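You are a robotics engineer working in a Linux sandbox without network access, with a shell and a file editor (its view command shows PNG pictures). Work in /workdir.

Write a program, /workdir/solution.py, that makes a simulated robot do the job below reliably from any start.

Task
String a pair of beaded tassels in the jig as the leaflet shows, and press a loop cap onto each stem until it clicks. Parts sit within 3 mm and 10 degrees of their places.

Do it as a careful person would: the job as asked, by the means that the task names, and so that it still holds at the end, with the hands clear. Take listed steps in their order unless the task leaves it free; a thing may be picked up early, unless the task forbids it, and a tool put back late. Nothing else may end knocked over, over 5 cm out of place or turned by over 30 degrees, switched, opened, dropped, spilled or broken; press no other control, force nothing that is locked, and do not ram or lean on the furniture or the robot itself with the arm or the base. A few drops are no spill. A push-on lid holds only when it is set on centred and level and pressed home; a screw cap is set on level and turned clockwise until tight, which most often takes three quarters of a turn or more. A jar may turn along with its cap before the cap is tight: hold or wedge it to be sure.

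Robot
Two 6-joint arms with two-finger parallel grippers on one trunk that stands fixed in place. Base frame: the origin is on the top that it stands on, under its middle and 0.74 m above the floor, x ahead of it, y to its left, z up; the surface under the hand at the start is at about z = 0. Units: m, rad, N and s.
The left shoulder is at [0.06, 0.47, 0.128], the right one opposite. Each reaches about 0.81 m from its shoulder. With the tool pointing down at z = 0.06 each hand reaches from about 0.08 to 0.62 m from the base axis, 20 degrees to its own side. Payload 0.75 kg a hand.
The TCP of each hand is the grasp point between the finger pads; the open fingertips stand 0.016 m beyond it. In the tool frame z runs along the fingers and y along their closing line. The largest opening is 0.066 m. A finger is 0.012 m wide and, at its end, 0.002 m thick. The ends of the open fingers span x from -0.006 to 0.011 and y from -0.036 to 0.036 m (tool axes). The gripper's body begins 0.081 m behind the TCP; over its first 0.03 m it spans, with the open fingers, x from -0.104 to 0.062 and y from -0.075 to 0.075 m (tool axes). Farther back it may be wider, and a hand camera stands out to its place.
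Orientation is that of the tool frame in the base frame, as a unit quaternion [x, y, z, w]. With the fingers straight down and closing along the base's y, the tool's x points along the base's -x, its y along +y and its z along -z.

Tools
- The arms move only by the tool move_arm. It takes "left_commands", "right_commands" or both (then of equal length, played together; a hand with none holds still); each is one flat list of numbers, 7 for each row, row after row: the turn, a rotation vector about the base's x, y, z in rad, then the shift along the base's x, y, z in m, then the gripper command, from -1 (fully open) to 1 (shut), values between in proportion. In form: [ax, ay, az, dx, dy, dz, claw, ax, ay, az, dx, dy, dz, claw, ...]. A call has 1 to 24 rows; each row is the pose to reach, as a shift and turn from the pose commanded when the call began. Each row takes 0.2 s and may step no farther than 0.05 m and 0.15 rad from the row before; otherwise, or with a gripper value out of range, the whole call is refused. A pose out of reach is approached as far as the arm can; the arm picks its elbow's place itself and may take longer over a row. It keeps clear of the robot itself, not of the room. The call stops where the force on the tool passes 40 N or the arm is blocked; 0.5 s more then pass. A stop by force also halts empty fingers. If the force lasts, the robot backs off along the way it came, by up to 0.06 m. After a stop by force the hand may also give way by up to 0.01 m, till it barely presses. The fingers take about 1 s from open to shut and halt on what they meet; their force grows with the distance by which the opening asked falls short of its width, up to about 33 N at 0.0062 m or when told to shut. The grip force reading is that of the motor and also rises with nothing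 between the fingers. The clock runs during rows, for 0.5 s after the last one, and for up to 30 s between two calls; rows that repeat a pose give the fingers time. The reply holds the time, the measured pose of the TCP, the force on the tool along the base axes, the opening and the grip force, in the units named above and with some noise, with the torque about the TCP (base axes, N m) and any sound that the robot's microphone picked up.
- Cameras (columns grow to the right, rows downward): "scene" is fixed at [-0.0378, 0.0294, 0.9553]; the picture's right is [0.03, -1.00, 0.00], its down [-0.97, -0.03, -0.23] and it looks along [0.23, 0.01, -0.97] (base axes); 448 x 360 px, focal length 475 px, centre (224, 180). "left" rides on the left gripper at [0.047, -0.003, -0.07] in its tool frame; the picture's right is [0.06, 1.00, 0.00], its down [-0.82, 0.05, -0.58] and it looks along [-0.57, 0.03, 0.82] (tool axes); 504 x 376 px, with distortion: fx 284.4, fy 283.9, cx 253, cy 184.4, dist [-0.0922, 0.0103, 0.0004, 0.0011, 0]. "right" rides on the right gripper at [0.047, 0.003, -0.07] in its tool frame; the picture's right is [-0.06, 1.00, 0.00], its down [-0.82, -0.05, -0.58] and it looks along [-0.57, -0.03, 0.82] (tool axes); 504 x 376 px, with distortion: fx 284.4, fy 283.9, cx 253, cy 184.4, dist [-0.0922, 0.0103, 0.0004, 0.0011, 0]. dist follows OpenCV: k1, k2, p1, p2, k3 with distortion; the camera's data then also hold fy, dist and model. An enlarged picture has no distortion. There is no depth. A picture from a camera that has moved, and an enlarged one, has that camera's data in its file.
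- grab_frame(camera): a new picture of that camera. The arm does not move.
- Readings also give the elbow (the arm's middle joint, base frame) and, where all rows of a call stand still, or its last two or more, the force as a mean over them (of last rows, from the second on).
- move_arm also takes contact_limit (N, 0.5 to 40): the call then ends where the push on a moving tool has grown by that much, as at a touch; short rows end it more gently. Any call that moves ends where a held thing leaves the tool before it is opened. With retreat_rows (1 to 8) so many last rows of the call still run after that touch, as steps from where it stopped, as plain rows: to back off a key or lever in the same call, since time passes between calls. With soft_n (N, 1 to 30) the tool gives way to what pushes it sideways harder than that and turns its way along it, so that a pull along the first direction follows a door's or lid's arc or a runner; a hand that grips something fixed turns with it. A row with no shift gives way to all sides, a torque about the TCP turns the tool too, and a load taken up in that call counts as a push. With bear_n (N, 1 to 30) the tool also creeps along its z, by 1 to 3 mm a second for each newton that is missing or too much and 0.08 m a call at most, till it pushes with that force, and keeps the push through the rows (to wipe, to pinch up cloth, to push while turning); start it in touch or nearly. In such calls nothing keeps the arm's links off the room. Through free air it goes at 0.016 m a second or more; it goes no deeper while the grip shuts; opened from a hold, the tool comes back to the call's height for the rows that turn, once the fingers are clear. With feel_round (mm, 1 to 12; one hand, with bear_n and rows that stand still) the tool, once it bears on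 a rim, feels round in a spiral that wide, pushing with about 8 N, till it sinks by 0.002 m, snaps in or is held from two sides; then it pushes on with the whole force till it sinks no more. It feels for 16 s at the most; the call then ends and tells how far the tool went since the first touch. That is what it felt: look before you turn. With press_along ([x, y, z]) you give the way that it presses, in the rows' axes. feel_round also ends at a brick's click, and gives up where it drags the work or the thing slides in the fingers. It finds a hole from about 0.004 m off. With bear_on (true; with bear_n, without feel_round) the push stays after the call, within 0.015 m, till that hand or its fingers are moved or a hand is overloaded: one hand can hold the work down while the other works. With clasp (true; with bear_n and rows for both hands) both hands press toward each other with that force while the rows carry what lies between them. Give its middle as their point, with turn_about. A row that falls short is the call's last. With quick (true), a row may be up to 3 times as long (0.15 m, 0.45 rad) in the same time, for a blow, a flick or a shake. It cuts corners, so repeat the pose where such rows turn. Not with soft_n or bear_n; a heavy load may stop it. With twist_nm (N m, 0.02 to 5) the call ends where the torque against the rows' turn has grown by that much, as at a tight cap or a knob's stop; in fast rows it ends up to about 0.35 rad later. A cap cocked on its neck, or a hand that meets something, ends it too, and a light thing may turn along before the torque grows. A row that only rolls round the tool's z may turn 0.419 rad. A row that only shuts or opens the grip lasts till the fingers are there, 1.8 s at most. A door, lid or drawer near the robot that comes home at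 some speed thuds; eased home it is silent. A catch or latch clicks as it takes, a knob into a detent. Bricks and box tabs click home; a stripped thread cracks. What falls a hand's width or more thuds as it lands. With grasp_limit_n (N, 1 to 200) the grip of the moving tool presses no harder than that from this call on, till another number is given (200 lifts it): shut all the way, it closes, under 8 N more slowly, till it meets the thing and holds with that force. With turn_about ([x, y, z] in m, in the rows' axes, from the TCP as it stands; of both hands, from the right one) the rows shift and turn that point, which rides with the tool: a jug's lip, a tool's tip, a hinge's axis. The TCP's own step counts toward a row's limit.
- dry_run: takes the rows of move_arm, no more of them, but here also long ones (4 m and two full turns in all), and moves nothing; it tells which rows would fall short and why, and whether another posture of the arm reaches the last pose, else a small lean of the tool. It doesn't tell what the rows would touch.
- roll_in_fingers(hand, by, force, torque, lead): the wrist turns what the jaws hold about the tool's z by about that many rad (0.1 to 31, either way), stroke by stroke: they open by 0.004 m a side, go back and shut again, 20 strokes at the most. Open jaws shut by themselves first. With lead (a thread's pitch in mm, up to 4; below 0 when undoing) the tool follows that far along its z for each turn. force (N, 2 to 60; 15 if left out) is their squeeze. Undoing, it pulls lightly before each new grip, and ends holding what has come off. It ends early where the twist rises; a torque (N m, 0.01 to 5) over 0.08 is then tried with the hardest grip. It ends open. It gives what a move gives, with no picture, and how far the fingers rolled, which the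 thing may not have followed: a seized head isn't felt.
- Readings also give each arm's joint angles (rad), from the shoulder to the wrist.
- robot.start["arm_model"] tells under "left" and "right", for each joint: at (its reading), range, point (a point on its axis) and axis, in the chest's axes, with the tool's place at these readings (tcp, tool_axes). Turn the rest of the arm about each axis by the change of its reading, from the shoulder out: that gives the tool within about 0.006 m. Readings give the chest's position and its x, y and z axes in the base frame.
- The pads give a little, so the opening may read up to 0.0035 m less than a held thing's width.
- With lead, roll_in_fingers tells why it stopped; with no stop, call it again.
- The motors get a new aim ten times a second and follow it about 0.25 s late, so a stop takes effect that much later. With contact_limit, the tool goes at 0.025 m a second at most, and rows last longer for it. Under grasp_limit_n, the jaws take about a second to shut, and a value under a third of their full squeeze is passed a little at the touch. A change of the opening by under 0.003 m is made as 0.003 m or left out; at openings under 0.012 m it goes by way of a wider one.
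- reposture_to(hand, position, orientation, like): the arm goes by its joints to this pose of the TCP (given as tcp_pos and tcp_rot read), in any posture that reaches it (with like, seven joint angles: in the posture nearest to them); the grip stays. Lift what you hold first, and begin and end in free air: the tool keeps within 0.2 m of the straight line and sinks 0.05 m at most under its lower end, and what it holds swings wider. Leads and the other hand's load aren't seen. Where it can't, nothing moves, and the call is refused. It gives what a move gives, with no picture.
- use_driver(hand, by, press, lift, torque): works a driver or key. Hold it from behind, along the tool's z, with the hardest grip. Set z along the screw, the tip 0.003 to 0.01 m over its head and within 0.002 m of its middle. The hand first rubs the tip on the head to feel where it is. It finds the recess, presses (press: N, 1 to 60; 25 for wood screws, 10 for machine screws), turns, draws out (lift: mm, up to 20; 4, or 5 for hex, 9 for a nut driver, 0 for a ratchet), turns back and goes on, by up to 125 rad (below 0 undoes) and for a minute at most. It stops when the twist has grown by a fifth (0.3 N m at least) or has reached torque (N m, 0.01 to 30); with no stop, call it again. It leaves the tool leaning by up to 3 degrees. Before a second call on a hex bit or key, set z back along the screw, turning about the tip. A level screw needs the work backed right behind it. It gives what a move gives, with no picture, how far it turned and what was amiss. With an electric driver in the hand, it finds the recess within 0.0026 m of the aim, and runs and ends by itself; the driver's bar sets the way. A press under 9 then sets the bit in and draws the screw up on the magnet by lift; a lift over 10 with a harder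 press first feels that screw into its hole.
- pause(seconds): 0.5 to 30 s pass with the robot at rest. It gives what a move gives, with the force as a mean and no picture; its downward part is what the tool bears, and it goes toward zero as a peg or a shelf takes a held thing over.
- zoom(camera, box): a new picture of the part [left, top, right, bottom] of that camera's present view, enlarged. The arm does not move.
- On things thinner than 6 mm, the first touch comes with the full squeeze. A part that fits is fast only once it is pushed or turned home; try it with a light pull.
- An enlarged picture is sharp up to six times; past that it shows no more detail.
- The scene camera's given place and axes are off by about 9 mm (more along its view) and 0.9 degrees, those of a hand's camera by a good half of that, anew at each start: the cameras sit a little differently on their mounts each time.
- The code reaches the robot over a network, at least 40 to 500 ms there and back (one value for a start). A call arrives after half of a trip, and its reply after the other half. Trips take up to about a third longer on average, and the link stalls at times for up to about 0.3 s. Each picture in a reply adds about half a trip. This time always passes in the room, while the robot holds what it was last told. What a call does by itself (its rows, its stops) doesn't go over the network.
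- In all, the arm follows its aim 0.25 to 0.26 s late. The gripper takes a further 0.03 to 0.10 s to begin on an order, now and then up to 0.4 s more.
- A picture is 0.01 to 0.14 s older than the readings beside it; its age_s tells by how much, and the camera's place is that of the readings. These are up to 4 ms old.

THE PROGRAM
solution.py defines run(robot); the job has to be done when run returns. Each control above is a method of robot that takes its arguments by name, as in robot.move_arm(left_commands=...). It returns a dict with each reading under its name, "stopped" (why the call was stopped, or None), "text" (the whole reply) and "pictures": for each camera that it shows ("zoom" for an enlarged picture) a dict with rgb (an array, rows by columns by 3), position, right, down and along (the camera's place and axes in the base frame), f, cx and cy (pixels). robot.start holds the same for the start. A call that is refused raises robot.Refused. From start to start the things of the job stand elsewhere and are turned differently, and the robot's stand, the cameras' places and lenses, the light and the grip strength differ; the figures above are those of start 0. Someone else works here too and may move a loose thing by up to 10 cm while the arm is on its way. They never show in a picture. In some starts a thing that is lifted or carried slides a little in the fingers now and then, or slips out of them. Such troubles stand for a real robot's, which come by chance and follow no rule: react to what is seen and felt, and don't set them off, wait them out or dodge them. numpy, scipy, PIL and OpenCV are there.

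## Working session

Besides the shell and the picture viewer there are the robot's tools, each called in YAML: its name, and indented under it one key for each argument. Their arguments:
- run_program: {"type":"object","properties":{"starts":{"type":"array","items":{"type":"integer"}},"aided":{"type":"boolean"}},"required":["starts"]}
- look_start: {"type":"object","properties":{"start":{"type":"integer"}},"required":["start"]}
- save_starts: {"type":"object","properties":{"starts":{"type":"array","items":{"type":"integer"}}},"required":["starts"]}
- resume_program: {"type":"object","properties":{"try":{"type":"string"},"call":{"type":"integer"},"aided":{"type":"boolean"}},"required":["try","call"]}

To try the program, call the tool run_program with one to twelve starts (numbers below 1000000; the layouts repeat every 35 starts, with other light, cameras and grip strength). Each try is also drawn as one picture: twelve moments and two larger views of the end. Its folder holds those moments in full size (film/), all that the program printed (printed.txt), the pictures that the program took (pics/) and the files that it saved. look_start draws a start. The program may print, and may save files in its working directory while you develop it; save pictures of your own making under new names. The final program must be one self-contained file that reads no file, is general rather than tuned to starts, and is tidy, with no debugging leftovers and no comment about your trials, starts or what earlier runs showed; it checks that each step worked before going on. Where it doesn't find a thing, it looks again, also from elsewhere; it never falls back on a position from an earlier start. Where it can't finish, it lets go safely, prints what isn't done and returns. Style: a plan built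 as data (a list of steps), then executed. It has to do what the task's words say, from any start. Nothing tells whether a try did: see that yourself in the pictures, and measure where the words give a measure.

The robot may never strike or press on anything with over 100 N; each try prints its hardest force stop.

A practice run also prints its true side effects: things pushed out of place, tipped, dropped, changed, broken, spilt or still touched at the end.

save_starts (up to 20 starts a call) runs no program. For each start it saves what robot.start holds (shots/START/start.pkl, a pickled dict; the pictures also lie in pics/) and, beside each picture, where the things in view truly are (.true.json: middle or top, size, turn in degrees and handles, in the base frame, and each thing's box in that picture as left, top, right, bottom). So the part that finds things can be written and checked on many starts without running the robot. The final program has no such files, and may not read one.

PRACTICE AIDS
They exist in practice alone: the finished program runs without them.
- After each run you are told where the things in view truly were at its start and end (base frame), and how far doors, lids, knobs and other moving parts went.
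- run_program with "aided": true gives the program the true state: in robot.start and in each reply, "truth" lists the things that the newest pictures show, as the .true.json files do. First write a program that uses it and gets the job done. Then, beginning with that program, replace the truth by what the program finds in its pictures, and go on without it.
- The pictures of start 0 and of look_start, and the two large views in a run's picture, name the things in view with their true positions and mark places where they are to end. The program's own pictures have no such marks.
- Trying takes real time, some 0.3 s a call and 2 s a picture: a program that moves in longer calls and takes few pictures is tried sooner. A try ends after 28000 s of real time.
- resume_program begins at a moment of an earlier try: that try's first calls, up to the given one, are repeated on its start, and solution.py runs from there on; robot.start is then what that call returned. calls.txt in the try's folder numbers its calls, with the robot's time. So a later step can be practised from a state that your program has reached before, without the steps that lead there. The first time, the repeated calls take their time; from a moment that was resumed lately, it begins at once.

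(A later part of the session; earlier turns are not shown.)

```bash
cd /workdir && sed -n 1,620p solution.py
```

```text
"""Strings a pair of beaded tassels in the jig and presses a loop cap onto each stem."""
import contextlib
import copy
import itertools
from collections import namedtuple

import cv2
import numpy as np
from scipy import ndimage
from scipy.sparse.csgraph import dijkstra
from scipy.spatial.transform import Rotation

MM = 0.001
DEG = np.pi / 180
X, Y, UP = np.eye(3)
HANDS = ("left", "right")


class Trouble(Exception):
    """A step did not go as it should."""


class Halt(Trouble):
    """A move through free air did not get to its end."""


# What may cut a step short: a mishap in the room, or pictures in which there is nothing to reckon with.
MISHAPS = (Trouble, ArithmeticError, LookupError, ValueError, cv2.error)


# ---------------------------------------------------------------- geometry

def norm(v):
    return np.sqrt(np.sum(np.square(v), axis=-1))


def unit(v):
    return np.asarray(v) / np.maximum(norm(v), 1e-12)[..., None]


def turn(vector):
    """Rotation matrix of a rotation vector, or a stack of them."""
    vector = np.asarray(vector, float)
    return Rotation.from_rotvec(vector.reshape(-1, 3)).as_matrix().reshape(vector.shape + (3,))


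def turn_of(matrix):
    """Rotation vector of a rotation matrix."""
    return Rotation.from_matrix(matrix).as_rotvec()


def about(axis, angle):
    """Rotation matrices about the base's x (0), y (1) or z (2)."""
    i, j = (axis + 1) % 3, (axis + 2) % 3
    matrix = np.zeros(np.shape(angle) + (3, 3))
    matrix[..., axis, axis] = 1
    matrix[..., i, i] = matrix[..., j, j] = np.cos(angle)
    matrix[..., j, i] = np.sin(angle)
    matrix[..., i, j] = -matrix[..., j, i]
    return matrix


def swing(start, end):
    """The least rotation that takes one direction to another."""
    return turn(unit(np.cross(start, end) + 1e-9 * X) * angle_between(start, end)[..., None])


def angle_between(a, b):
    return np.arccos(np.clip(np.sum(unit(a) * unit(b), axis=-1), -1, 1))


def heading(angle):
    return np.stack([np.cos(angle), np.sin(angle), np.zeros_like(angle)], -1)


def tool_axes(yaw, pitch=0.0, roll=0.0):
    """Fingers down, camera on the side away from yaw; a positive pitch lifts the camera's side."""
    return about(2, yaw) @ about(1, pitch) @ about(0, roll) @ np.diag([-1.0, 1, -1])


def grid(*ranges):
    """Every combination of the values, one a row."""
    return np.stack(np.meshgrid(*ranges, indexing="ij"), -1).reshape(-1, len(ranges))


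# ---------------------------------------------------------------- arm model

JOINTS = [0, 1, 3, 4, 5, 6]
# Errors of an arm's readings: joint zeros, base turn and shift, camera turn and shift.
ERROR_SPREAD = np.repeat([0.01, 0.04, 0.008, 0.005, 0.007, 0.004], 3)
Chain = namedtuple("Chain", "tcp tool elbow wrist axes")


class Kinematics:
    """One arm: where its motors say it is, and where that truly is."""

    def __init__(self, start, hand):
        model = start["arm_model"][hand]
        points = np.array(model["point"])[JOINTS] + start["chest position"]
        tcp = np.add(model["tcp"], start["chest position"])
        tool = Rotation.from_matrix(np.array(model["tool_axes"]).T).as_matrix()
        self.limits = np.array(model["range"])[JOINTS]
        self.shoulder = points[1]
        forward, bone = unit(np.cross(model["axis"][1], UP)), points[2] - points[1]
        self.upper_arm = np.array([bone @ forward, 0, bone[2]]) @ about(1, model["at"][1])
        self.forearm, self.hand = norm(points[4] - points[2]), norm(tcp - points[4])
        position, axes = camera_pose(start["pictures"][hand])
        self.mount = (position - tcp) @ tool, tool.T @ axes
        self.errors = np.zeros(len(ERROR_SPREAD))

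    def read_chain(self, q):
        """The arm as its motors tell it, for one posture or a stack of them."""
        links = [about(2, -q[..., 0])]
        for i, (axis, sense) in enumerate([(1, 1), (1, 1), (2, -1), (1, 1), (2, -1)], 1):
            links.append(links[-1] @ about(axis, sense * q[..., i]))
        elbow = self.shoulder + links[1] @ self.upper_arm
        wrist = elbow + links[2][..., 2] * self.forearm
        axes = [-links[0][..., 2], links[1][..., 1], links[2][..., 1],
                -links[3][..., 2], links[4][..., 1], -links[5][..., 2]]
        return Chain(wrist + links[5][..., 2] * self.hand, links[5], elbow, wrist, np.stack(axes, -2))

    def read_posture(self, tcp, tool):
        """Inverse of read_chain, with the elbow up; out of reach, the arm is stretched."""
        x, y, z = np.moveaxis(tcp - tool[..., 2] * self.hand - self.shoulder, -1, 0)
        out, upper = np.hypot(x, y), norm(self.upper_arm)
        crook = np.arctan2(self.upper_arm[0], self.upper_arm[2])
        cosine = (out ** 2 + z ** 2 - upper ** 2 - self.forearm ** 2) / (2 * upper * self.forearm)
        bend = np.arccos(np.clip(cosine, -1, 1))
        rise = np.arctan2(out, z) - np.arctan2(self.forearm * np.sin(bend), upper + self.forearm * np.cos(bend))
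        m = about(1, -rise - bend) @ about(2, -np.arctan2(y, x)) @ tool
        return np.stack([-np.arctan2(y, x), rise - crook, bend + crook,
                         -np.arctan2(m[..., 1, 2], m[..., 0, 2]), np.arccos(np.clip(m[..., 2, 2], -1, 1)),
                         -np.arctan2(m[..., 2, 1], -m[..., 2, 0])], -1)

    def base(self):
        lean = turn(self.errors[6:9])
        return lean, self.shoulder + self.errors[9:12] - lean @ self.shoulder

    def chain(self, q):
        """The arm as it truly is."""
        (lean, shift), read = self.base(), self.read_chain(q + self.errors[:6])
        tcp, elbow, wrist = (point @ lean.T + shift for point in (read.tcp, read.elbow, read.wrist))
        return Chain(tcp, lean @ read.tool, elbow, wrist, read.axes @ lean.T)

    def posture(self, tcp, tool):
        """Joint readings that truly put the tool at a pose."""
        lean, shift = self.base()
        return self.read_posture((tcp - shift) @ lean, lean.T @ tool) - self.errors[:6]

    def carry(self, rotation, shift):
        """Expresses the arm in another frame."""
        lean = rotation @ self.base()[0]
        self.errors[9:12] = rotation @ (self.shoulder + self.errors[9:12]) + shift - self.shoulder
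        self.errors[6:9] = turn_of(lean)

    def camera_in_tool(self):
        return self.mount[0] + self.errors[15:18], turn(self.errors[12:15]) @ self.mount[1]

    def camera_twists(self, q):
        """Turn and shift of the camera for a unit of each error."""
        chain, none, each = self.chain(q), np.zeros((3, 3)), np.eye(3)
        position = chain.tcp + chain.tool @ self.camera_in_tool()[0]
        pivots = np.array([self.shoulder] * 2 + [chain.elbow] + [chain.wrist] * 3)
        return np.vstack([np.c_[chain.axes, np.cross(chain.axes, position - pivots)],
                          np.c_[each, np.cross(each, position - self.shoulder)], np.c_[none, each],
                          np.c_[chain.tool.T, none], np.c_[none, chain.tool.T]])


# ---------------------------------------------------------------- pictures

# Corners of a finger in the tool's axes, y counted outward from half the opening; the tip first.
FINGER = np.array([(8.7, 0, 15.3), (-1, 0, 16), (8.7, 1.7, 15.3), (-1, 1.7, 16), (-29, 6, -50), (22, 5, -40),
                   (-26, 26, -42), (19, 23, -32), (30, 6, -50), (30, 28, -50), (-29, 28, -55)]) * MM


def finger_points(corners, side, opening):
    return (corners + Y * opening / 2) * [1, side, 1]


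def camera_pose(picture):
    axes = np.c_[picture["right"], picture["down"], picture["along"]]
    return np.array(picture["position"], float), Rotation.from_matrix(axes).as_matrix()


def sample(image, pixels):
    """Bilinear values at rows of pixels; zero outside."""
    return cv2.remap(image, pixels.astype(np.float32), None, cv2.INTER_LINEAR)


class View:
    """A picture of a hand's camera, free of distortion, with the camera's true pose."""

    def __init__(self, picture, kinematics, opening):
        self.kinematics, self.opening = kinematics, opening
        self.rgb, self.f = np.ascontiguousarray(picture["rgb"]), float(picture["f"])
        self.centre = np.array([picture["cx"], picture["cy"]]) - 0.5
        if picture.get("dist") is not None:
            lens = self.lens()
            lens[1, 1] = picture.get("fy", self.f)
            maps = cv2.initUndistortRectifyMap(lens, np.array(picture["dist"], float), None, self.lens(),
                                               self.rgb.shape[1::-1], cv2.CV_32FC1)
            self.rgb = cv2.remap(self.rgb, *maps, cv2.INTER_CUBIC, borderMode=cv2.BORDER_REPLICATE)
        position, axes = camera_pose(picture)
        tool = axes @ kinematics.mount[1].T
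        self.q = kinematics.read_posture(position - tool @ kinematics.mount[0], tool)
        self.place()

    def place(self):
        self.tcp, self.tool = self.kinematics.chain(self.q)[:2]
        position, axes = self.kinematics.camera_in_tool()
        self.position, self.axes = self.tcp + self.tool @ position, self.tool @ axes

    def in_tool(self):
        """The same view with the tool's axes as its frame."""
        view = copy.copy(self)
        view.tcp, view.tool = np.zeros(3), np.eye(3)
        view.position, view.axes = self.kinematics.camera_in_tool()
        return view

    def lens(self):
        return np.array([[self.f, 0, self.centre[0]], [0, self.f, self.centre[1]], [0, 0, 1]])

    def depth(self, points):
        return (points - self.position) @ self.axes[:, 2]

    def pixels(self, points):
        local = (points - self.position) @ self.axes
        return self.centre + self.f * local[..., :2] / np.maximum(local[..., 2:], MM)

    def rays(self, pixels):
        flat = (np.asarray(pixels, float) - self.centre) / self.f
        return unit(np.concatenate([flat, np.ones_like(flat[..., :1])], -1) @ self.axes.T)

    def shift_rates(self, points):
        """Pixels that each point moves for a unit of shift along x, y and z."""
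        local = (points - self.position) @ self.axes
        rates = self.axes.T[:2] - local[:, :2, None] / local[:, 2:, None] * self.axes[:, 2]
        return rates * self.f / local[:, 2:, None]

    def free(self, margin):
        """1 where no finger hides the picture."""
        mask = np.ones(self.rgb.shape[:2], np.uint8)
        for side in (-1, 1):
            corners = self.pixels(self.tcp + finger_points(FINGER, side, self.opening) @ self.tool.T)
            hull = cv2.convexHull(np.round(corners).astype(np.int32))
            cv2.fillConvexPoly(mask, hull, 0)
            cv2.polylines(mask, [hull], True, 0, 1 + int(2 * margin * self.f / 0.09))
        return mask

    def shows(self, points, margin=2 * MM):
        return sample(self.free(margin), self.pixels(np.reshape(points, (1, -1, 3))))[0] > 0


# ---------------------------------------------------------------- calibration

def picture_features(view):
    grey = cv2.cvtColor(view.rgb, cv2.COLOR_RGB2GRAY)
    sift = cv2.SIFT_create(700, contrastThreshold=0.015, enable_precise_upscale=True)
    keys, codes = sift.detectAndCompute(grey, view.free(5 * MM))
    if len(keys) < 2:
        return np.zeros((0, 2)), np.zeros((0, 128), np.float32)
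    return np.array([key.pt for key in keys]), np.sqrt(codes / codes.sum(1, keepdims=True))


def matched_features(views):
    """Rows of: first view, its feature, second view, its feature. Also each view's features."""
    features = [picture_features(view) for view in views]
    matches = []
    for i, j in itertools.combinations(range(len(views)), 2):
        likeness = features[i][1] @ features[j][1].T
        if min(likeness.shape) < 2:
            continue
        best, top = likeness.argmax(1), np.partition(likeness, -2, axis=1)
        mutual = likeness.argmax(0)[best] == np.arange(len(best))
        matches += [(i, k, j, best[k])
                    for k in np.flatnonzero(mutual & (1 - top[:, -1] < 0.6 * (1 - top[:, -2])))]
    return np.array(matches), [spots for spots, _ in features]


def feature_tracks(matches, spots):
    """Joins matches into tracks; gives the track, the view and the pixel of each sighting."""
    group = {}
    for i, a, j, b in matches:
        joined = group.get((i, a), {(i, a)}) | group.get((j, b), {(j, b)})
        if len({view for view, _ in joined}) == len(joined):
            group.update(dict.fromkeys(joined, joined))
    tracks = {id(members): members for members in group.values()}.values()
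    rows = np.array([(n, i, *spots[i][k]) for n, track in enumerate(tracks) for i, k in track])
    return rows[:, 0].astype(int), rows[:, 1].astype(int), rows[:, 2:]


def sum_by(index, values, count):
    total = np.zeros((count,) + values.shape[1:])
    np.add.at(total, index, values)
    return total


def find_fingertips(views):
    """Rows of a view, a fingertip in the tool's axes and its pixel, from views of one camera."""
    grey = np.percentile([view.rgb.mean(2) for view in views], 85, axis=0).astype(np.float32)
    view, found = views[0], []
    for side in (-1, 1):
        tip = finger_points(FINGER[0], side, view.opening)
        left, top = np.round(view.pixels(view.tcp + view.tool @ tip)).astype(int) - 45
        around = grey[top:top + 90, left:left + 90]
        rows, columns = np.nonzero(around < np.percentile(around, [2, 90]).mean())
        corner = np.argmin(rows + 0.6 * side * columns)
        guess = np.float32([[[left + columns[corner], top + rows[corner]]]])
        found.append((view, tip, cv2.cornerSubPix(grey, guess, (7, 7), (-1, -1), (3, 30, 0.01))[0, 0]))
    return found


def adjust(arms, views, track, seen_in, pixel, tolerance, fingertips):
    """One step of bundle adjustment over the errors of both arms.

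    Returns the points and the misfit of each sighting in pixels, both before the step."""
    count, size = track.max() + 1, len(ERROR_SPREAD)
    members = [np.flatnonzero(seen_in == i) for i in range(len(views))]
    rays, origins = np.zeros((len(track), 3)), np.zeros((len(track), 3))
    for view, rows in zip(views, members):
        rays[rows], origins[rows] = view.rays(pixel[rows]), view.position
    off = np.eye(3) - rays[:, :, None] * rays[:, None, :]
    points = np.linalg.solve(sum_by(track, off, count) + 1e-9 * np.eye(3),
                             sum_by(track, off @ origins[..., None], count))[..., 0]
    misfit, by_point = np.zeros((len(track), 2)), np.zeros((len(track), 2, 3))
    by_error = np.zeros((len(track), 2, 2 * size))
    for view, rows in zip(views, members):
        seen = points[track[rows]]
        ahead = (view.depth(seen) > 0.1) & (view.depth(seen) < 1.0)
        misfit[rows] = np.where(ahead[:, None], view.pixels(seen) - pixel[rows], 1e3)
        by_point[rows] = view.shift_rates(seen) * ahead[:, None, None]
        twists = view.kinematics.camera_twists(view.q)
        motion = np.cross(twists[:, :3], (seen - view.position)[:, None]) + twists[:, 3:]
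        first = arms.index(view.kinematics) * size
        by_error[rows, :, first:first + size] = -by_point[rows] @ motion.transpose(0, 2, 1)
    worst = np.zeros(count)
< truncated lines 337-350 >
...w.kinematics.camera_twists(view.q)[12:18]
        motion = np.cross(twists[:, :3], tip - view.position) + twists[:, 3:]
        first = arms.index(view.kinematics) * size + 12
        rows.append(np.zeros((2, 2 * size)))
        rows[-1][:, first:first + 6] = -3 * view.shift_rates(tip)[0] @ motion.T
        values.append(3 * (view.pixels(tip)[0] - found))
    rows, values = np.vstack(rows), np.concatenate(values)
    step = np.linalg.solve(rows.T @ rows, -rows.T @ values)
    for n, arm in enumerate(arms):
        arm.errors += step[n * size:(n + 1) * size]
    for view in views:
        view.place()
    return points, norm(misfit)


def calibrate(arms, views):
    """Finds the errors of the arms' readings from features that several views share.

    Returns the features' places and how many sightings of each arm agree with the result."""
    fingertips = [tip for arm in arms for tip in find_fingertips([v for v in views if v.kinematics is arm])]
    matches, spots = matched_features(views)
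    track, seen_in = np.repeat(np.arange(len(matches)), 2), matches[:, [0, 2]].ravel()
    pixel = np.array([spots[i][k] for i, k in matches.reshape(-1, 2)])
    for tolerance in (20, 12, 8, 5, 3, 2, 1.5, 1):
        _, misfit = adjust(arms, views, track, seen_in, pixel, tolerance, fingertips)
    track, seen_in, pixel = feature_tracks(matches[misfit.reshape(-1, 2).max(1) < 1.5], spots)
    for tolerance in (2, 1, 0.8, 0.8, 0.8):
        points, misfit = adjust(arms, views, track, seen_in, pixel, tolerance, fingertips)
    good = misfit < 1
    agreeing = [sum(good[seen_in == i].sum() for i, view in enumerate(views) if view.kinematics is arm)
                for arm in arms]
    return points[np.bincount(track, good) >= 3], agreeing


# ---------------------------------------------------------------- fitting shapes to pictures

Pose = namedtuple("Pose", "position axes")
# score: the share of a shape's edges that were found; evidence: how many more than chance would give.
Fit = namedtuple("Fit", "position axes score evidence")
CHANCE = 0.25


def circle(radius, z=0.0, lean=0.0, least=-2.0, count=16, x=0.0):
    """A rim, in mm, that shows where the camera's direction meets its leaning normal by least."""
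    out = heading(np.arange(count) * 2 * np.pi / count)
    return np.c_[(out * radius + [x, 0, z]) * MM, np.cross(UP, out),
                 UP * np.cos(lean * DEG) + out * np.sin(lean * DEG), np.full(count, least), np.zeros(count)]


def upturned(edges):
    return edges * ([1, -1, -1] * 3 + [1, 1])


def revolved(profile):
    """Points of a convex body turned from a profile of radii and heights in mm."""
    return np.vstack([circle(radius, z, count=36)[:, :3] for radius, z in profile])


def arc(radius, height, first, last, middle=0.0):
    angles = np.linspace(first, last, 2 + int((last - first) / 11)) * DEG
    return list(zip(radius * np.cos(angles), middle + height * np.sin(angles)))


class Shape:
    """Convex bodies, which show by their outlines, and edges.

    An edge's row holds a point, the tangent, a normal, how much that must face the camera,
    and the radius of the wire whose side it is."""

    def __init__(self, bodies, edges=(), spacing=1.2 * MM):
        self.bodies, self.edges, self.spacing = bodies, np.vstack([np.zeros((0, 11)), *edges]), spacing
        self.points = np.vstack([*bodies, self.edges[:, :3]])
        self.extent, self.radius = norm(self.points).max(), norm(self.points[:, :2]).max()

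    def outline(self, pose, view):
        """Points on the edges that a view shows, and their normals in its picture."""
        edges = self.edges
        points = pose.position + edges[:, :3] @ pose.axes.T
        rays, tangents = unit(view.position - points), edges[:, 3:6] @ pose.axes.T
        points = points + unit(np.cross(tangents, rays)) * edges[:, 10:]
        shown = np.sum(rays * (edges[:, 6:9] @ pose.axes.T), 1) > edges[:, 9]
        points, tangents = [points[shown]], [tangents[shown]]
        for body in self.bodies:
            body = pose.position + body @ pose.axes.T
            hull = cv2.convexHull(view.pixels(body).astype(np.float32), returnPoints=False)[:, 0]
            loop = body[np.r_[hull, hull[0]]]
            steps = np.diff(loop, axis=0)
            way = np.r_[0, np.cumsum(norm(np.cross(steps, unit(loop[1:] - view.position))))]
            marks = np.arange(self.spacing / 2, way[-1], self.spacing)
            points.append(np.stack([np.interp(marks, way, column) for column in loop.T], 1))
            tangents.append(steps[np.searchsorted(way, marks) - 1])
        points, tangents = np.vstack(points), np.vstack(tangents)
        flat = np.einsum("nij,nj->ni", view.shift_rates(points), tangents)
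        return points, unit(flat[:, ::-1] * [1, -1])


def patch(view, point, radius, held=False):
    """The surroundings of a point as a view of their own, with a field of their edges.

    The field holds the cosine and sine of twice each edge's direction, times its strength."""
    own, along = copy.copy(view), unit(point - view.position)
    distance, right = norm(point - view.position), unit(np.cross(view.axes[:, 1], along))
    sharpness = view.f / view.depth(point)
    own.scale = min(1.6 * sharpness, 6 / MM, 200 / radius)
    size = 2 * int(radius * own.scale) + 1
    own.axes, own.f = np.c_[right, np.cross(along, right), along], own.scale * distance
    own.centre, own.point, own.held = np.full(2, size // 2, float), point, held
    warp = view.lens() @ view.axes.T @ own.axes @ np.linalg.inv(own.lens())
    flags = cv2.INTER_CUBIC | cv2.WARP_INVERSE_MAP
    smooth = cv2.GaussianBlur(view.rgb, (0, 0), max(0.3, 0.4 * sharpness / own.scale))
    own.rgb = cv2.warpPerspective(smooth, warp, (size, size), flags=flags, borderMode=cv2.BORDER_REPLICATE)
    free = np.ones(view.rgb.shape[:2], np.uint8) if held else view.free(0.7 * MM)
    own.open = cv2.warpPerspective(free, warp, (size, size), flags=cv2.WARP_INVERSE_MAP)
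    channels = np.float32([[0.33, 0.34, 0.33], [1, -1, 0], [0.5, 0.5, -1]])
    tones = cv2.GaussianBlur(cv2.transform(np.log(own.rgb + np.float32(25)), channels), (0, 0), 1.0)
    dx, dy = (cv2.Sobel(tones, cv2.CV_32F, *order, scale=1 / 8) for order in ((1, 0), (0, 1)))
    twice = np.dstack([(dx * dx - dy * dy).sum(2), 2 * (dx * dy).sum(2)])
    strength, angle = np.sqrt(norm(twice)), np.arctan2(twice[..., 1], twice[..., 0]) / 2
    here = np.indices((size, size))[::-1].transpose(1, 2, 0)
    step = np.dstack([np.cos(angle), np.sin(angle)])
    crest = (strength >= sample(strength, here + step)) & (strength >= sample(strength, here - step))
    weight = crest * own.open * strength ** 2 / (strength ** 2 + 0.014 ** 2) * np.abs(step).max(2)
    own.field = (unit(twice) * weight[..., None]).astype(np.float32)
    return own


def nearest_edges(view, pixels, normals, width):
    """For each pixel: how far along its normal a like edge lies, and how surely there is one."""
    offsets = np.linspace(-2.5, 2.5, 2 * int(2.5 * width + 2) + 1) * width
    found = sample(view.field, pixels[:, None] + offsets[:, None] * normals[:, None])
    twice = np.c_[normals[:, 0] ** 2 - normals[:, 1] ** 2, 2 * normals[:, 0] * normals[:, 1]]
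    likeness = np.maximum(np.einsum("nki,ni->nk", found, twice), 0) ** 3 / (np.sum(found ** 2, -1) + 1e-6)
    likeness *= np.exp(-0.5 * (offsets / width) ** 2) * (offsets[1] - offsets[0])
    total = likeness.sum(1)
    return likeness @ offsets / (total + 1e-6), np.minimum(total, 1)


def fit(shape, guess, patches, widths=(1.2, 0.8, 0.6, 0.4, 0.3, 0.25, 0.25), leeway=(4 * MM, 20 * DEG), pivot=0.0):
    """Draws a shape onto the edges in the patches, looking for them within each width (mm) in turn.

    leeway tells how far the guess may be off, in shift at the height of the pivot and in turn."""
    position, axes = guess[:2]
    spread = np.r_[np.broadcast_to(leeway[0], 3), np.broadcast_to(leeway[1], 3), [0.3 * MM] * 2 * len(patches)]
    slips = np.zeros((len(patches), 2))
    for width in widths:
        strayed = np.r_[position - guess.position, turn_of(axes @ guess.axes.T), slips.ravel()]
        strayed[:3] += (axes[:, 2] - guess.axes[:, 2]) * pivot
        prior = np.eye(len(spread))
        prior[:3, 3:6] = np.cross(np.eye(3), axes[:, 2] * pivot).T
        rows, values, found, sought = [prior / spread[:, None]], [-strayed / spread], 0, 1e-6
        for n, view in enumerate(patches):
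            points, normals = shape.outline(Pose(position, axes), view)
            pixels = view.pixels(points) + slips[n] * view.scale
            reach = max(width * MM * view.scale, 1.0)
            offsets, surety = nearest_edges(view, pixels, normals, reach)
            rates = np.einsum("ni,nij->nj", normals, view.shift_rates(points))
            row = np.zeros((len(points), len(spread)))
            row[:, :6] = np.c_[rates, np.cross(points - position, rates)]
            row[:, 6 + 2 * n:8 + 2 * n] = normals * view.scale
            weight = np.sqrt(surety) / reach
            rows.append(row * weight[:, None])
            values.append(1.2 * offsets * weight)
            found += surety.sum()
            sought += np.maximum(sample(view.open, pixels[None]), 0.3).sum()
        rows = np.vstack(rows)
        step = np.linalg.solve(rows.T @ rows, rows.T @ np.concatenate(values))
        position, axes, slips = position + step[:3], turn(step[3:6]) @ axes, slips + step[6:].reshape(-1, 2)
    return Fit(position, axes, found / sought, found - CHANCE * sought)


def distinct(orientations, scores, keep):
    """The rows of the best few orientations whose z axes lie well apart."""
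    rows = []
    for i in np.argsort(-scores):
        if len(rows) < keep and all(orientations[i][:, 2] @ orientations[j][:, 2] < 0.95 for j in rows):
            rows.append(i)
    return rows


def search(shape, patches, orientations, leeway, keep=5, offsets=0.0):
    """The likeliest poses near the point that the patches surround, each orientation with its offset from it."""
    centres = patches[0].point + np.broadcast_to(offsets, (len(orientations), 3))
    shifts = grid(*[np.linspace(-reach, reach, 1 + 2 * min(10, int(reach / (0.6 * MM)))) for reach in leeway])
    scores = np.zeros((len(orientations), len(shifts)))
    for view in patches:
        shrink = min(1.0, 2.5 / MM / view.scale, 50 / (shape.extent * view.scale))
        field = cv2.resize(cv2.GaussianBlur(view.field, (0, 0), 1.2 / shrink), None, fx=shrink, fy=shrink)
        half = int(1.3 * shape.extent * view.scale * shrink) + 2
        field = cv2.copyMakeBorder(field, half, half, half, half, cv2.BORDER_CONSTANT)
        for row, centre, axes in zip(scores, centres, orientations):
            points, normals = shape.outline(Pose(centre, axes), view)
            spots = np.clip(np.round((view.pixels(points) - view.pixels(centre)) * shrink), -half, half)
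            template = np.zeros((2 * half + 1, 2 * half + 1, 2), np.float32)
            np.add.at(template, tuple((half + spots.astype(int)).T[::-1]),
                      np.c_[normals[:, 0] ** 2 - normals[:, 1] ** 2, 2 * normals[:, 0] * normals[:, 1]])
            places = ((view.pixels(centre + shifts) + 0.5) * shrink - 0.5)[None]
            matches = sample(cv2.matchTemplate(field, template, cv2.TM_CCORR), places)[0]
            row += matches / shrink / np.sqrt(len(points))
    return [Pose(centres[i] + shifts[scores[i].argmax()], orientations[i])
            for i in distinct(orientations, scores.max(1), keep)]


def best_fit(shape, guesses, patches, **options):
    return max((fit(shape, guess, patches, **options) for guess in guesses), key=lambda found: found.evidence)


def search_rims(shape, found, patches, keep=4):
    """Poses of a bead, with its middle where it was found, that are turned so that its rims show best."""
    orientations, scores = found.axes @ directions(4000, 0), 0
    points, tangents, normals = (shape.edges[:, i:i + 3] @ orientations.transpose(0, 2, 1) for i in (0, 3, 6))
    for view in patches:
        middle, blur = fit(shape, found, [view], (0.6, 0.4, 0.3)).position, max(0.3 * MM * view.scale, 0.8)
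        x, y = np.moveaxis(unit(tangents @ view.axes[:, :2]), -1, 0)
        field = sample(cv2.GaussianBlur(view.field, (0, 0), blur) * blur * 2.5, view.pixels(middle + points))
        likeness = field[..., 0] * (y * y - x * x) - field[..., 1] * 2 * x * y
        scores += np.sum((likeness - CHANCE / 2) * (normals @ unit(view.position - middle) > shape.edges[:, 9]), 1)
    return [Pose(found.position, orientations[i]) for i in distinct(orientations, scores, keep)]


def directions(count, lowest=-1.0):
    """Orientations whose z axes spread evenly from straight up down to a height of lowest."""
    z = np.linspace(1, lowest, count)
    return swing(UP, heading(np.arange(count) * 2.39996) * np.sqrt(1 - z ** 2)[:, None] + UP * z[:, None])


# ---------------------------------------------------------------- the things

def bore(z, depth=1.2):
    """The rims of the countersunk hole in a top face."""
    return [circle(3.1, z, 0, 0.15), circle(1.9, z - depth, -15, 0.6)]


def bead(profile, edges):
    """A shape with two like ends, from its upper half."""
    return Shape([revolved(profile + [(r, -z) for r, z in profile])], edges + [upturned(e) for e in edges])


def wire(edges, thickness):
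    """Both sides of a wire that runs along some edges."""
    return [edges + np.eye(11)[10] * side * thickness / 2 * MM for side in (-1, 1)]


def standing(ring, z):
    """A flat ring set up in the plane of x and z, without the part that is sunk in its holder."""
    ring = ring[:, [0, 2, 1, 3, 5, 4, 6, 8, 7, 9, 10]]
    return ring[ring[:, 2] > 0.8 * ring[:, 2].min()] + np.eye(11)[2] * z


def rod(length):
    """The end of a stem, with its origin at the tip, which counts more than its sides."""
    end = revolved(arc(1.2, 1.2, -90, 90, -1.2))
    return Shape([np.vstack([end, end - UP * length]), end, end], spacing=0.4 * MM)


def block(size, edges=()):
    """A box with its origin in the middle of its top."""
    corners = np.array([(1, 1, 0), (-1, 1, 0), (-1, -1, 0), (1, -1, 0)]) * size / 2
    rim = [[*(a + (b - a) * share), *unit(b - a), *UP, 0, 0]
           for a, b in zip(corners, np.roll(corners, 1, 0)) for share in np.linspace(0.05, 0.95, 25)]
    return Shape([np.vstack([corners, corners - UP * size[2]])], [np.array(rim), *edges], 8 * MM)


BOARD_SIZE, PIN_PITCH, PIN_TOP = np.array([164, 164, 8]) * MM, 56 * MM, 15 * MM
JIG_SIZE, SOCKET_OFFSET = np.array([170, 70, 40]) * MM, 50 * MM
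LEAFLET_SIZE = np.array([0.3, 0.42, 0.31])
TASSEL_LENGTH, SOCKET_DEPTH, CAP_DEPTH, LOOP_HEIGHT = 164 * MM, 26 * MM, 7.4 * MM, 11.4 * MM

BOARD = block(BOARD_SIZE)
JIG = block(JIG_SIZE, [circle(radius, 1.5, 0, 0, 24, x) for radius in (14.4, 17.2) for x in (-50, 50)])
SOCKET = Shape([], [circle(radius, 1.5, 0, 0, 48) for radius in (14.4, 17.2)])
TASSEL = Shape([revolved([(13, -31), (11.5, 10)]), revolved([(8.8, 17), (11.3, 24.4), (10, 31.2)]),
```

View /workdir/runs/037_start210/film.png

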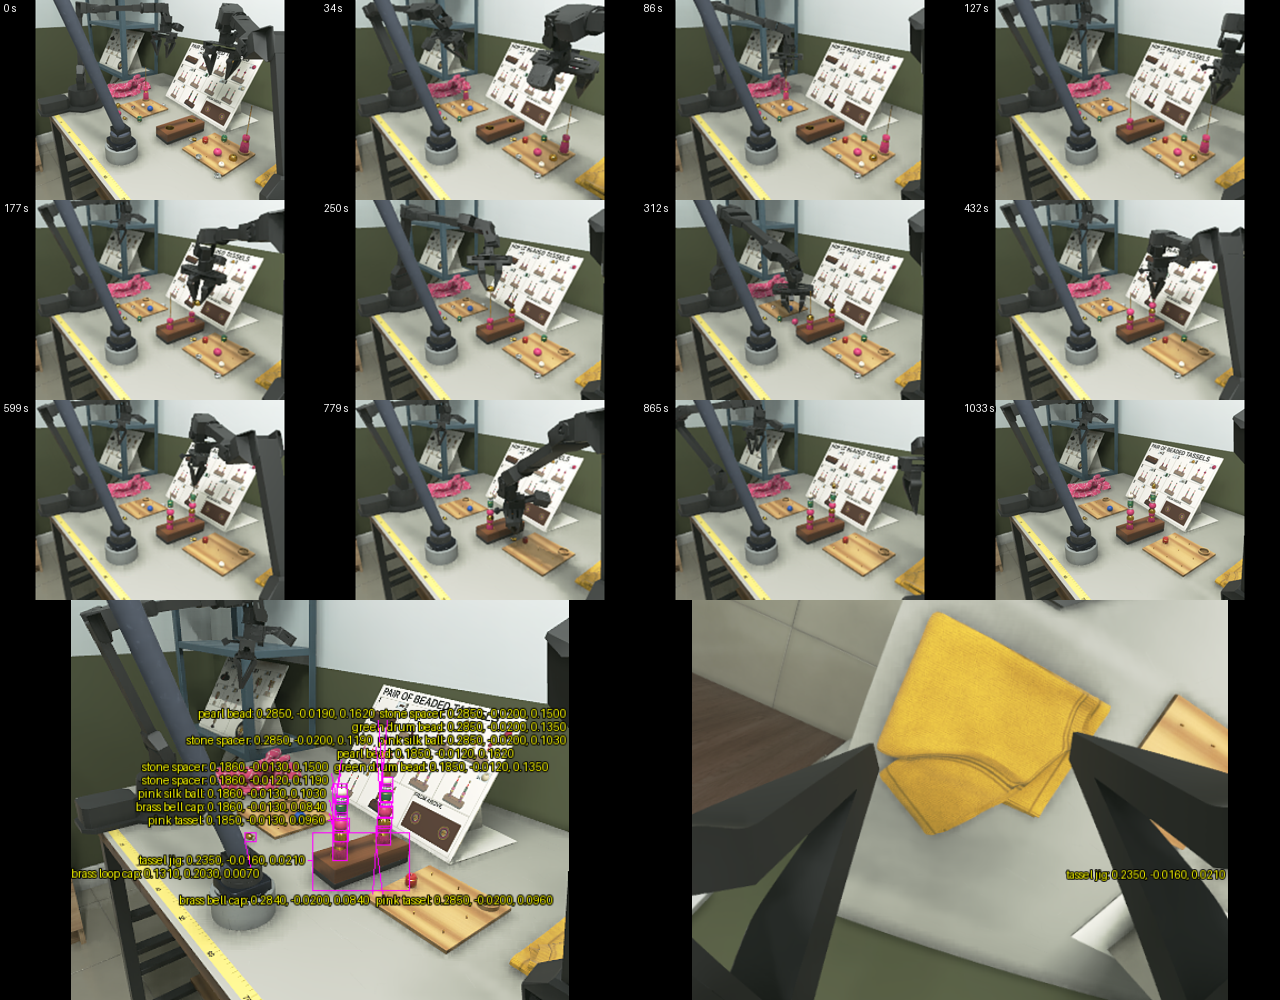

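```bash
cd /workdir && cat src/c_things.py | sed -n 38,200p; cat src/c_u_scene.py
```

```text
BOARD_SIZE, PIN_PITCH, PIN_TOP = np.array([164, 164, 8]) * MM, 56 * MM, 15 * MM
JIG_SIZE, SOCKET_OFFSET = np.array([170, 70, 40]) * MM, 50 * MM
LEAFLET_SIZE = np.array([0.3, 0.42, 0.31])
TASSEL_LENGTH, SOCKET_DEPTH, CAP_DEPTH, LOOP_HEIGHT = 164 * MM, 26 * MM, 7.4 * MM, 11.4 * MM

BOARD = block(BOARD_SIZE)
JIG = block(JIG_SIZE, [circle(radius, 1.5, 0, 0, 24, x) for radius in (14.4, 17.2) for x in (-50, 50)])
SOCKET = Shape([], [circle(radius, 1.5, 0, 0, 48) for radius in (14.4, 17.2)])
TASSEL = Shape([revolved([(13, -31), (11.5, 10)]), revolved([(8.8, 17), (11.3, 24.4), (10, 31.2)]),
                revolved([(1.2, 43), (1.2, 132.2), (0.6, 133)])], [circle(10, 31.2, 20, 0)], 2 * MM)
BELL = Shape([revolved([(12.8, -7.3), (12.6, -3.8), (12.1, -0.9), (11.3, 1.6), (10.1, 3.8), (8.6, 5.7), (6, 7.8)])],
             [*bore(7.8, 1.5), upturned(circle(12.8, 5.7, 45, 0.72, 32)), upturned(circle(1.9, -6, 0, 0.7))])
BALL = bead(arc(13, 13, 0, 61.5), bore(11.4))
SPACER = bead([(9.6, 0), (8.9, 3.9), (3.1, 4.6)], bore(4.6) + [circle(8.9, 3.9, 50, -0.3, 32)])
DRUM = bead([(10.2, 6), (7, 11)], bore(11) + [circle(7, 11, 25, -0.1, 24), *wire(circle(10, 6, 80, 0.1, 24), 1)])
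PEARL = bead(arc(8.5, 8.5, 0, 55.5), bore(7) + [circle(4.8, 7, 15, 0.1)])
CAP = Shape([revolved([(6.1, -7), (6.4, -6.5), (6.4, 3.8), (4, 7)])],
            [circle(4, 7, 20, 0.1), upturned(circle(6.2, 7, 45, 0.72, 24)), upturned(circle(2.5, 7, 0, 0.2))])
LOOPED_CAP = Shape(CAP.bodies, [CAP.edges, *wire(standing(circle(4.1, count=24), LOOP_HEIGHT), 1.8)])

# width: across the jaws; hold: how far up its axis it is gripped; foot: how far its lower face lies under
# its origin; rise: how much it adds to the string; span: how far it reaches from its origin.
Kind = namedtuple("Kind", "name colour shape width hold foot rise span two_ended")
KINDS = {name: Kind(name, colour, shape, *np.multiply(sizes, MM), two_ended)
         for name, colour, shape, sizes, two_ended in [
             ("tassel", "pink", TASSEL, (2.4, 87, 31, 62.2, 133), False),
             ("bell cap", "brass", BELL, (25, -3, 8, 15.8, 15), False),
             ("silk ball", "pink", BALL, (26, 0, 11.3, 22.6, 13), True),
             ("stone spacer", "plain", SPACER, (18.5, 0, 4.5, 9, 10), True),
             ("drum bead", "green", DRUM, (20.5, 0, 11, 22, 13), True),
             ("pearl", "plain", PEARL, (17, 0, 7, 14, 9), True),
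             ("loop cap", "brass", CAP, (12.8, 0, 7, 0, 17), False),
             ("spare bead", "other", BALL, (26, 0, 11.5, 23, 13), True)]}


def shows_flat(view, ball):
    """Tells whether a view shows the rim of a silk ball's flat underside on the end that a pose has up."""
    spokes = heading(np.arange(192) * 2 * np.pi / 192)[:, None] * np.arange(4.9, 7.45, 0.1)[:, None] * MM
    pixels = view.pixels(ball.position + (spokes + UP * KINDS["silk ball"].foot) @ ball.axes.T)
    tones = np.log(sample(np.float32(view.rgb).mean(2), pixels) + 25).reshape(16, 12, -1).mean(1)
    tones = ndimage.uniform_filter1d(tones, 3)
    steps = tones[:, 12:-6] - tones[:, 6:-12] - (tones[:, 18:] - tones[:, :-18]) / 3
    facing = angle_between(ball.axes[:, 2], view.position - ball.position) < 35 * DEG
    return facing and np.median(np.abs(steps), 0).max() > 0.022


def tints(rgb):
    """Lightness, red over green and green over blue, as logarithms."""
    r, g, b = np.moveaxis(np.log(rgb + np.float32(4)), -1, 0)
    return np.stack([(r + g + b) / 3 - np.log(124), r - g, g - b], -1)


def colour_masks(tint):
    red, yellow = tint[..., 1], tint[..., 2]
    masks = {"pink": (red > 0.5) & (yellow < -0.1), "green": (red < -0.25) & (yellow > 0),
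             "brass": (np.abs(red - 0.2) < 0.25) & (yellow > 0.5)}
    masks["other"] = (np.hypot(red, yellow) > 0.55) & ~np.any(list(masks.values()), 0)
    return masks


def table_colour(colours):
    tint = norm(tints(colours)[:, 1:])
    return np.median(colours[tint <= np.percentile(tint, 40)], axis=0) + 1


def colour_at(view, grey, centre, radius):
    """The name of the colour that prevails round a point, given how the camera sees grey."""
    spots = centre + radius * grid(*[np.linspace(-0.5, 0.5, 12)] * 2) @ view.axes.T[:2]
    masks = colour_masks(tints(sample(view.rgb, view.pixels(spots[None]))[0] * (120 / grey)))
    shown = view.shows(spots, 0)
    counts = {"plain": 0.3 * max(shown.sum(), 30), **{colour: mask[shown].sum() for colour, mask in masks.items()}}
    return max(counts, key=counts.get)


# ---------------------------------------------------------------- the table from above

class Overview:
    """What several views agree on at one height, as a picture from above with the table made grey."""

    def __init__(self, views, z, pitch):
        self.z, self.pitch, self.corner = z, pitch, np.array([-0.08, -0.56])
        self.size = int(0.66 / pitch), int(1.12 / pitch)
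        self.ground = self.points(np.indices(self.size).transpose(1, 2, 0))
        self.layers = np.full((len(views), *self.size, 3), 255, np.uint8)
        for layer, view in zip(self.layers, views):
            pixels = view.pixels(self.ground)
            shown = (sample(view.free(3 * MM), pixels) > 0) & (norm(self.ground - view.position) < 0.48)
            colours = sample(view.rgb, pixels)[shown].astype(np.float32)
            if len(colours) > 100:
                layer[shown] = np.minimum(colours * 120 / table_colour(colours[::7]), 254)
        self.tint = tints(median_shown(self.layers, 120))

    def points(self, cells):
        flat = self.corner + np.asarray(cells) * self.pitch
        return np.concatenate([flat, np.full_like(flat[..., :1], self.z)], -1)

    def at(self, image, points):
        cells = np.round((points[..., :2] - self.corner) / self.pitch).astype(int)
        return image[tuple(np.moveaxis(np.clip(cells, 0, np.subtract(self.size, 1)), -1, 0))]

    def disc(self, radius):
        return cv2.getStructuringElement(cv2.MORPH_ELLIPSE, (2 * round(radius / self.pitch) + 1,) * 2)

    def peaks(self, image, least, apart):
        """Cells of the highest points, best first."""
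        top, cells = (image >= cv2.dilate(image, self.disc(apart))) & (image > least), []
        for cell in np.argwhere(top)[np.argsort(-image[top])]:
            if all(norm(cell - other) * self.pitch > apart for other in cells):
                cells.append(cell)
        return cells

    def wooden_blocks(self, size, dark):
        """Rough poses of light or dark wooden rectangles, best first."""
        red, yellow = self.tint[..., 1], self.tint[..., 2]
        wood = ((red > 0.1) & (red < 0.5) & (yellow > 0.05) & (yellow < 0.5)).astype(np.float32)
        wood *= np.where((red > yellow) == dark, 1, 0.4).astype(np.float32)
        half = int(0.75 * size[0] / self.pitch)
        around = np.pad(np.indices((2 * half + 1,) * 2).transpose(1, 2, 0) - half, [(0, 0), (0, 0), (0, 1)])
        angles, scores = np.arange(0, 180, 4) * DEG, []
        for angle in angles:
            beyond = (np.abs(around @ about(2, angle) * self.pitch) - size / 2)[..., :2].max(2)
            inside, border = beyond < 0, (beyond >= 0) & (beyond < 12 * MM)
            scores.append(cv2.filter2D(wood, -1, np.float32(inside / inside.sum() - 0.7 * border / border.sum())))
        best, poses = np.argmax(scores, 0), []
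        for cell in self.peaks(np.max(scores, 0), 0.2, 0.05):
            axes = about(2, angles[best[tuple(cell)]])
            near = box_distance(Box(self.points(cell), axes, size / 2), self.ground) < 30 * MM
            middle = np.average(self.ground[near], axis=0, weights=wood[near] ** 3)
            poses.append(Pose(np.r_[middle[:2], size[2]], axes))
        return poses

    def glints(self):
        """How much, in most views, the grey round a cell changes in every direction, as on a small plain thing."""
        layers = []
        for rgb in self.layers:
            tint = cv2.GaussianBlur(tints(rgb), (0, 0), 0.8 * MM / self.pitch)
            shown = cv2.erode(np.float32(rgb[..., 0] < 255), self.disc(4 * MM))
            grey = cv2.erode(np.float32(norm(tint[..., 1:]) < 0.2), self.disc(1.5 * MM)) * shown
            dx, dy = (np.tanh(8 * slope * MM / self.pitch) * grey for slope in np.gradient(tint[..., 0]))
            xx, yy, xy = (cv2.GaussianBlur(term, (0, 0), 5 * MM / self.pitch) for term in (dx * dx, dy * dy, dx * dy))
            least = np.sqrt(np.maximum((xx + yy) / 2 - np.hypot((xx - yy) / 2, xy), 0))
            layers.append(np.where(cv2.erode(shown, self.disc(4 * MM)) > 0, np.minimum(least * 500, 254), 255))
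        return cv2.GaussianBlur(median_shown(np.uint8(layers)[..., None], 0)[..., 0] / np.float32(100), (0, 0), 1)


def median_shown(layers, otherwise):
    """The median of some pictures, in which 255 stands for not shown."""
    count = (layers[..., :1] < 255).sum(0)
    middle = np.take_along_axis(np.sort(layers, axis=0), count[None] // 2 % len(layers), 0)[0]
    return np.where(count > 0, middle, otherwise).astype(np.uint8)


def best_views(views, points, count):
    """The views that show the most of some points, the nearest first."""
    shares = [view.shows(points).mean() for view in views]
    ranked = sorted(zip(shares, views), key=lambda pair: norm(points.mean(0) - pair[1].position) - pair[0])
    return [view for share, view in ranked[:count] if share > 0.4]


def fit_block(shape, rough, views):
    near = best_views(views, rough.position + shape.edges[::5, :3] @ rough.axes.T, 6)
    if not near:
        return Fit(*rough, 0, 0)
    patches = [patch(view, rough.position, 1.3 * shape.extent) for view in near]
    guesses = search(shape, patches, about(2, np.arange(-6, 7, 2) * DEG) @ rough.axes, [0.027, 0.027, 0.012], 2)
    return best_fit(shape, guesses, patches, widths=(3, 2, 2, 1.5, 1, 1, 0.7, 0.5), leeway=(5 * MM, 3 * DEG))


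def find_jig(views):
    rough = Overview(views, JIG_SIZE[2], 3 * MM).wooden_blocks(JIG_SIZE, True)[:4]
    fits = [found for found in (fit_block(JIG, pose, views) for pose in rough) if found.score > 0.3]
    if not fits:
        raise Trouble("the jig is not to be seen")
    return max(fits, key=lambda found: found.score)


def find_boards(views):
    rough = Overview(views, BOARD_SIZE[2], 3 * MM).wooden_blocks(BOARD_SIZE, False)[:2]
    return [board for board in (fit_block(BOARD, pose, views) for pose in rough) if board.score > 0.25]


def level(arms, views):
    """Turns and shifts each arm's frame till the table is at z = 0 and both agree on the jig."""
    boards = Overview(views, BOARD_SIZE[2], 3 * MM).wooden_blocks(BOARD_SIZE, False)[:2]
    jig, motions = find_jig(views), []
    for arm in arms:
        own = [view for view in views if view.kinematics is arm]
        board = min(boards, key=lambda pose: norm(pose.position - arm.shoulder), default=None)
        rows, values = [np.diag(np.repeat([1 / 0.02, 1 / 0.01], 3))], [np.zeros(6)]
        for shape, rough, top, weights in ((BOARD, board, BOARD_SIZE[2], UP), (JIG, jig, JIG_SIZE[2], np.ones(3))):
            found = rough and fit_block(shape, Pose(*rough[:2]), own)
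            for corner in shape.bodies[0][:4] if found and found.score > 0.3 else ():
                seen, wanted = found.position + found.axes @ corner, rough.position + rough.axes @ corner
                rows.append(np.c_[np.cross(np.eye(3), seen).T, np.eye(3)] * weights[:, None] / MM)
                values.append((np.r_[wanted[:2], top] - seen) * weights / MM)
        motion = np.linalg.lstsq(np.vstack(rows), np.concatenate(values), rcond=None)[0]
        arm.carry(turn(motion[:3]), motion[3:])
        motions.append(motion)
    for view in views:
        view.place()
    return np.mean(motions, 0)


Box = namedtuple("Box", "position axes half")


def box_distance(box, points):
    beyond = np.abs((points - box.position) @ box.axes) - box.half
    return norm(np.maximum(beyond, 0)) + np.minimum(beyond.max(-1), 0)


def solid(pose, size):
    return Box(pose.position - UP * size[2], pose.axes, size * [0.5, 0.5, 1])


def find_leaflet(features, overview):
    """The space of the leaflet and its stand: its plane from its features, its ends from its white foot."""
    points = features[features[:, 2] > 0.035]
    if len(points) < 12:
        raise Trouble("the leaflet is not to be seen")
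    trios = points[np.random.default_rng(0).integers(len(points), size=(3000, 3))]
    normals = unit(np.cross(trios[:, 1] - trios[:, 0], trios[:, 2] - trios[:, 0]))
    on = np.abs(np.einsum("nki,ni->nk", points - trios[:, :1], normals)) < 4 * MM
    points = points[on[np.argmax(on.sum(1) * (np.abs(np.abs(normals[:, 2]) - 0.5) < 0.2))]]
    normal = np.linalg.svd(points - points.mean(0))[2][2]
    normal *= np.sign(normal[2])
    along = unit(np.cross(UP, normal))
    axes = np.c_[normal, along, np.cross(normal, along)]
    foot = points.mean(0) - axes[:, 2] * points[:, 2].mean() / axes[2, 2]
    foot = foot + np.arange(-0.5, 0.5, 2 * MM)[:, None] * along
    light = overview.at(overview.tint[..., 0], foot[:, None] + np.arange(-16, 22, 2)[:, None] * MM * normal)
    white = np.clip(light[:, :10].max(1) - np.median(light[:, 12:], 1), 0, 0.3)
    middle = foot[ndimage.uniform_filter1d(white, round(LEAFLET_SIZE[1] / (2 * MM))).argmax()]
    return Box(middle + axes @ (LEAFLET_SIZE * [-0.5, 0, 0.5]), axes, LEAFLET_SIZE / 2 + [10 * MM, 8 * MM, 0])


def find_clutter(overview, blocks):
    """Distance from each cell to large things that are neither table nor one of the blocks."""
    odd = (norm(overview.tint[..., 1:]) > 0.3) | (overview.tint[..., 0] < -0.6)
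    for box in blocks:
        odd &= box_distance(box, overview.ground * [1, 1, 0]) > 12 * MM
    odd = cv2.morphologyEx(odd.astype(np.uint8), cv2.MORPH_CLOSE, overview.disc(3 * MM))
    odd = cv2.morphologyEx(odd, cv2.MORPH_OPEN, overview.disc(19 * MM))
    return cv2.distanceTransform(1 - odd, cv2.DIST_L2, 5) * overview.pitch
```

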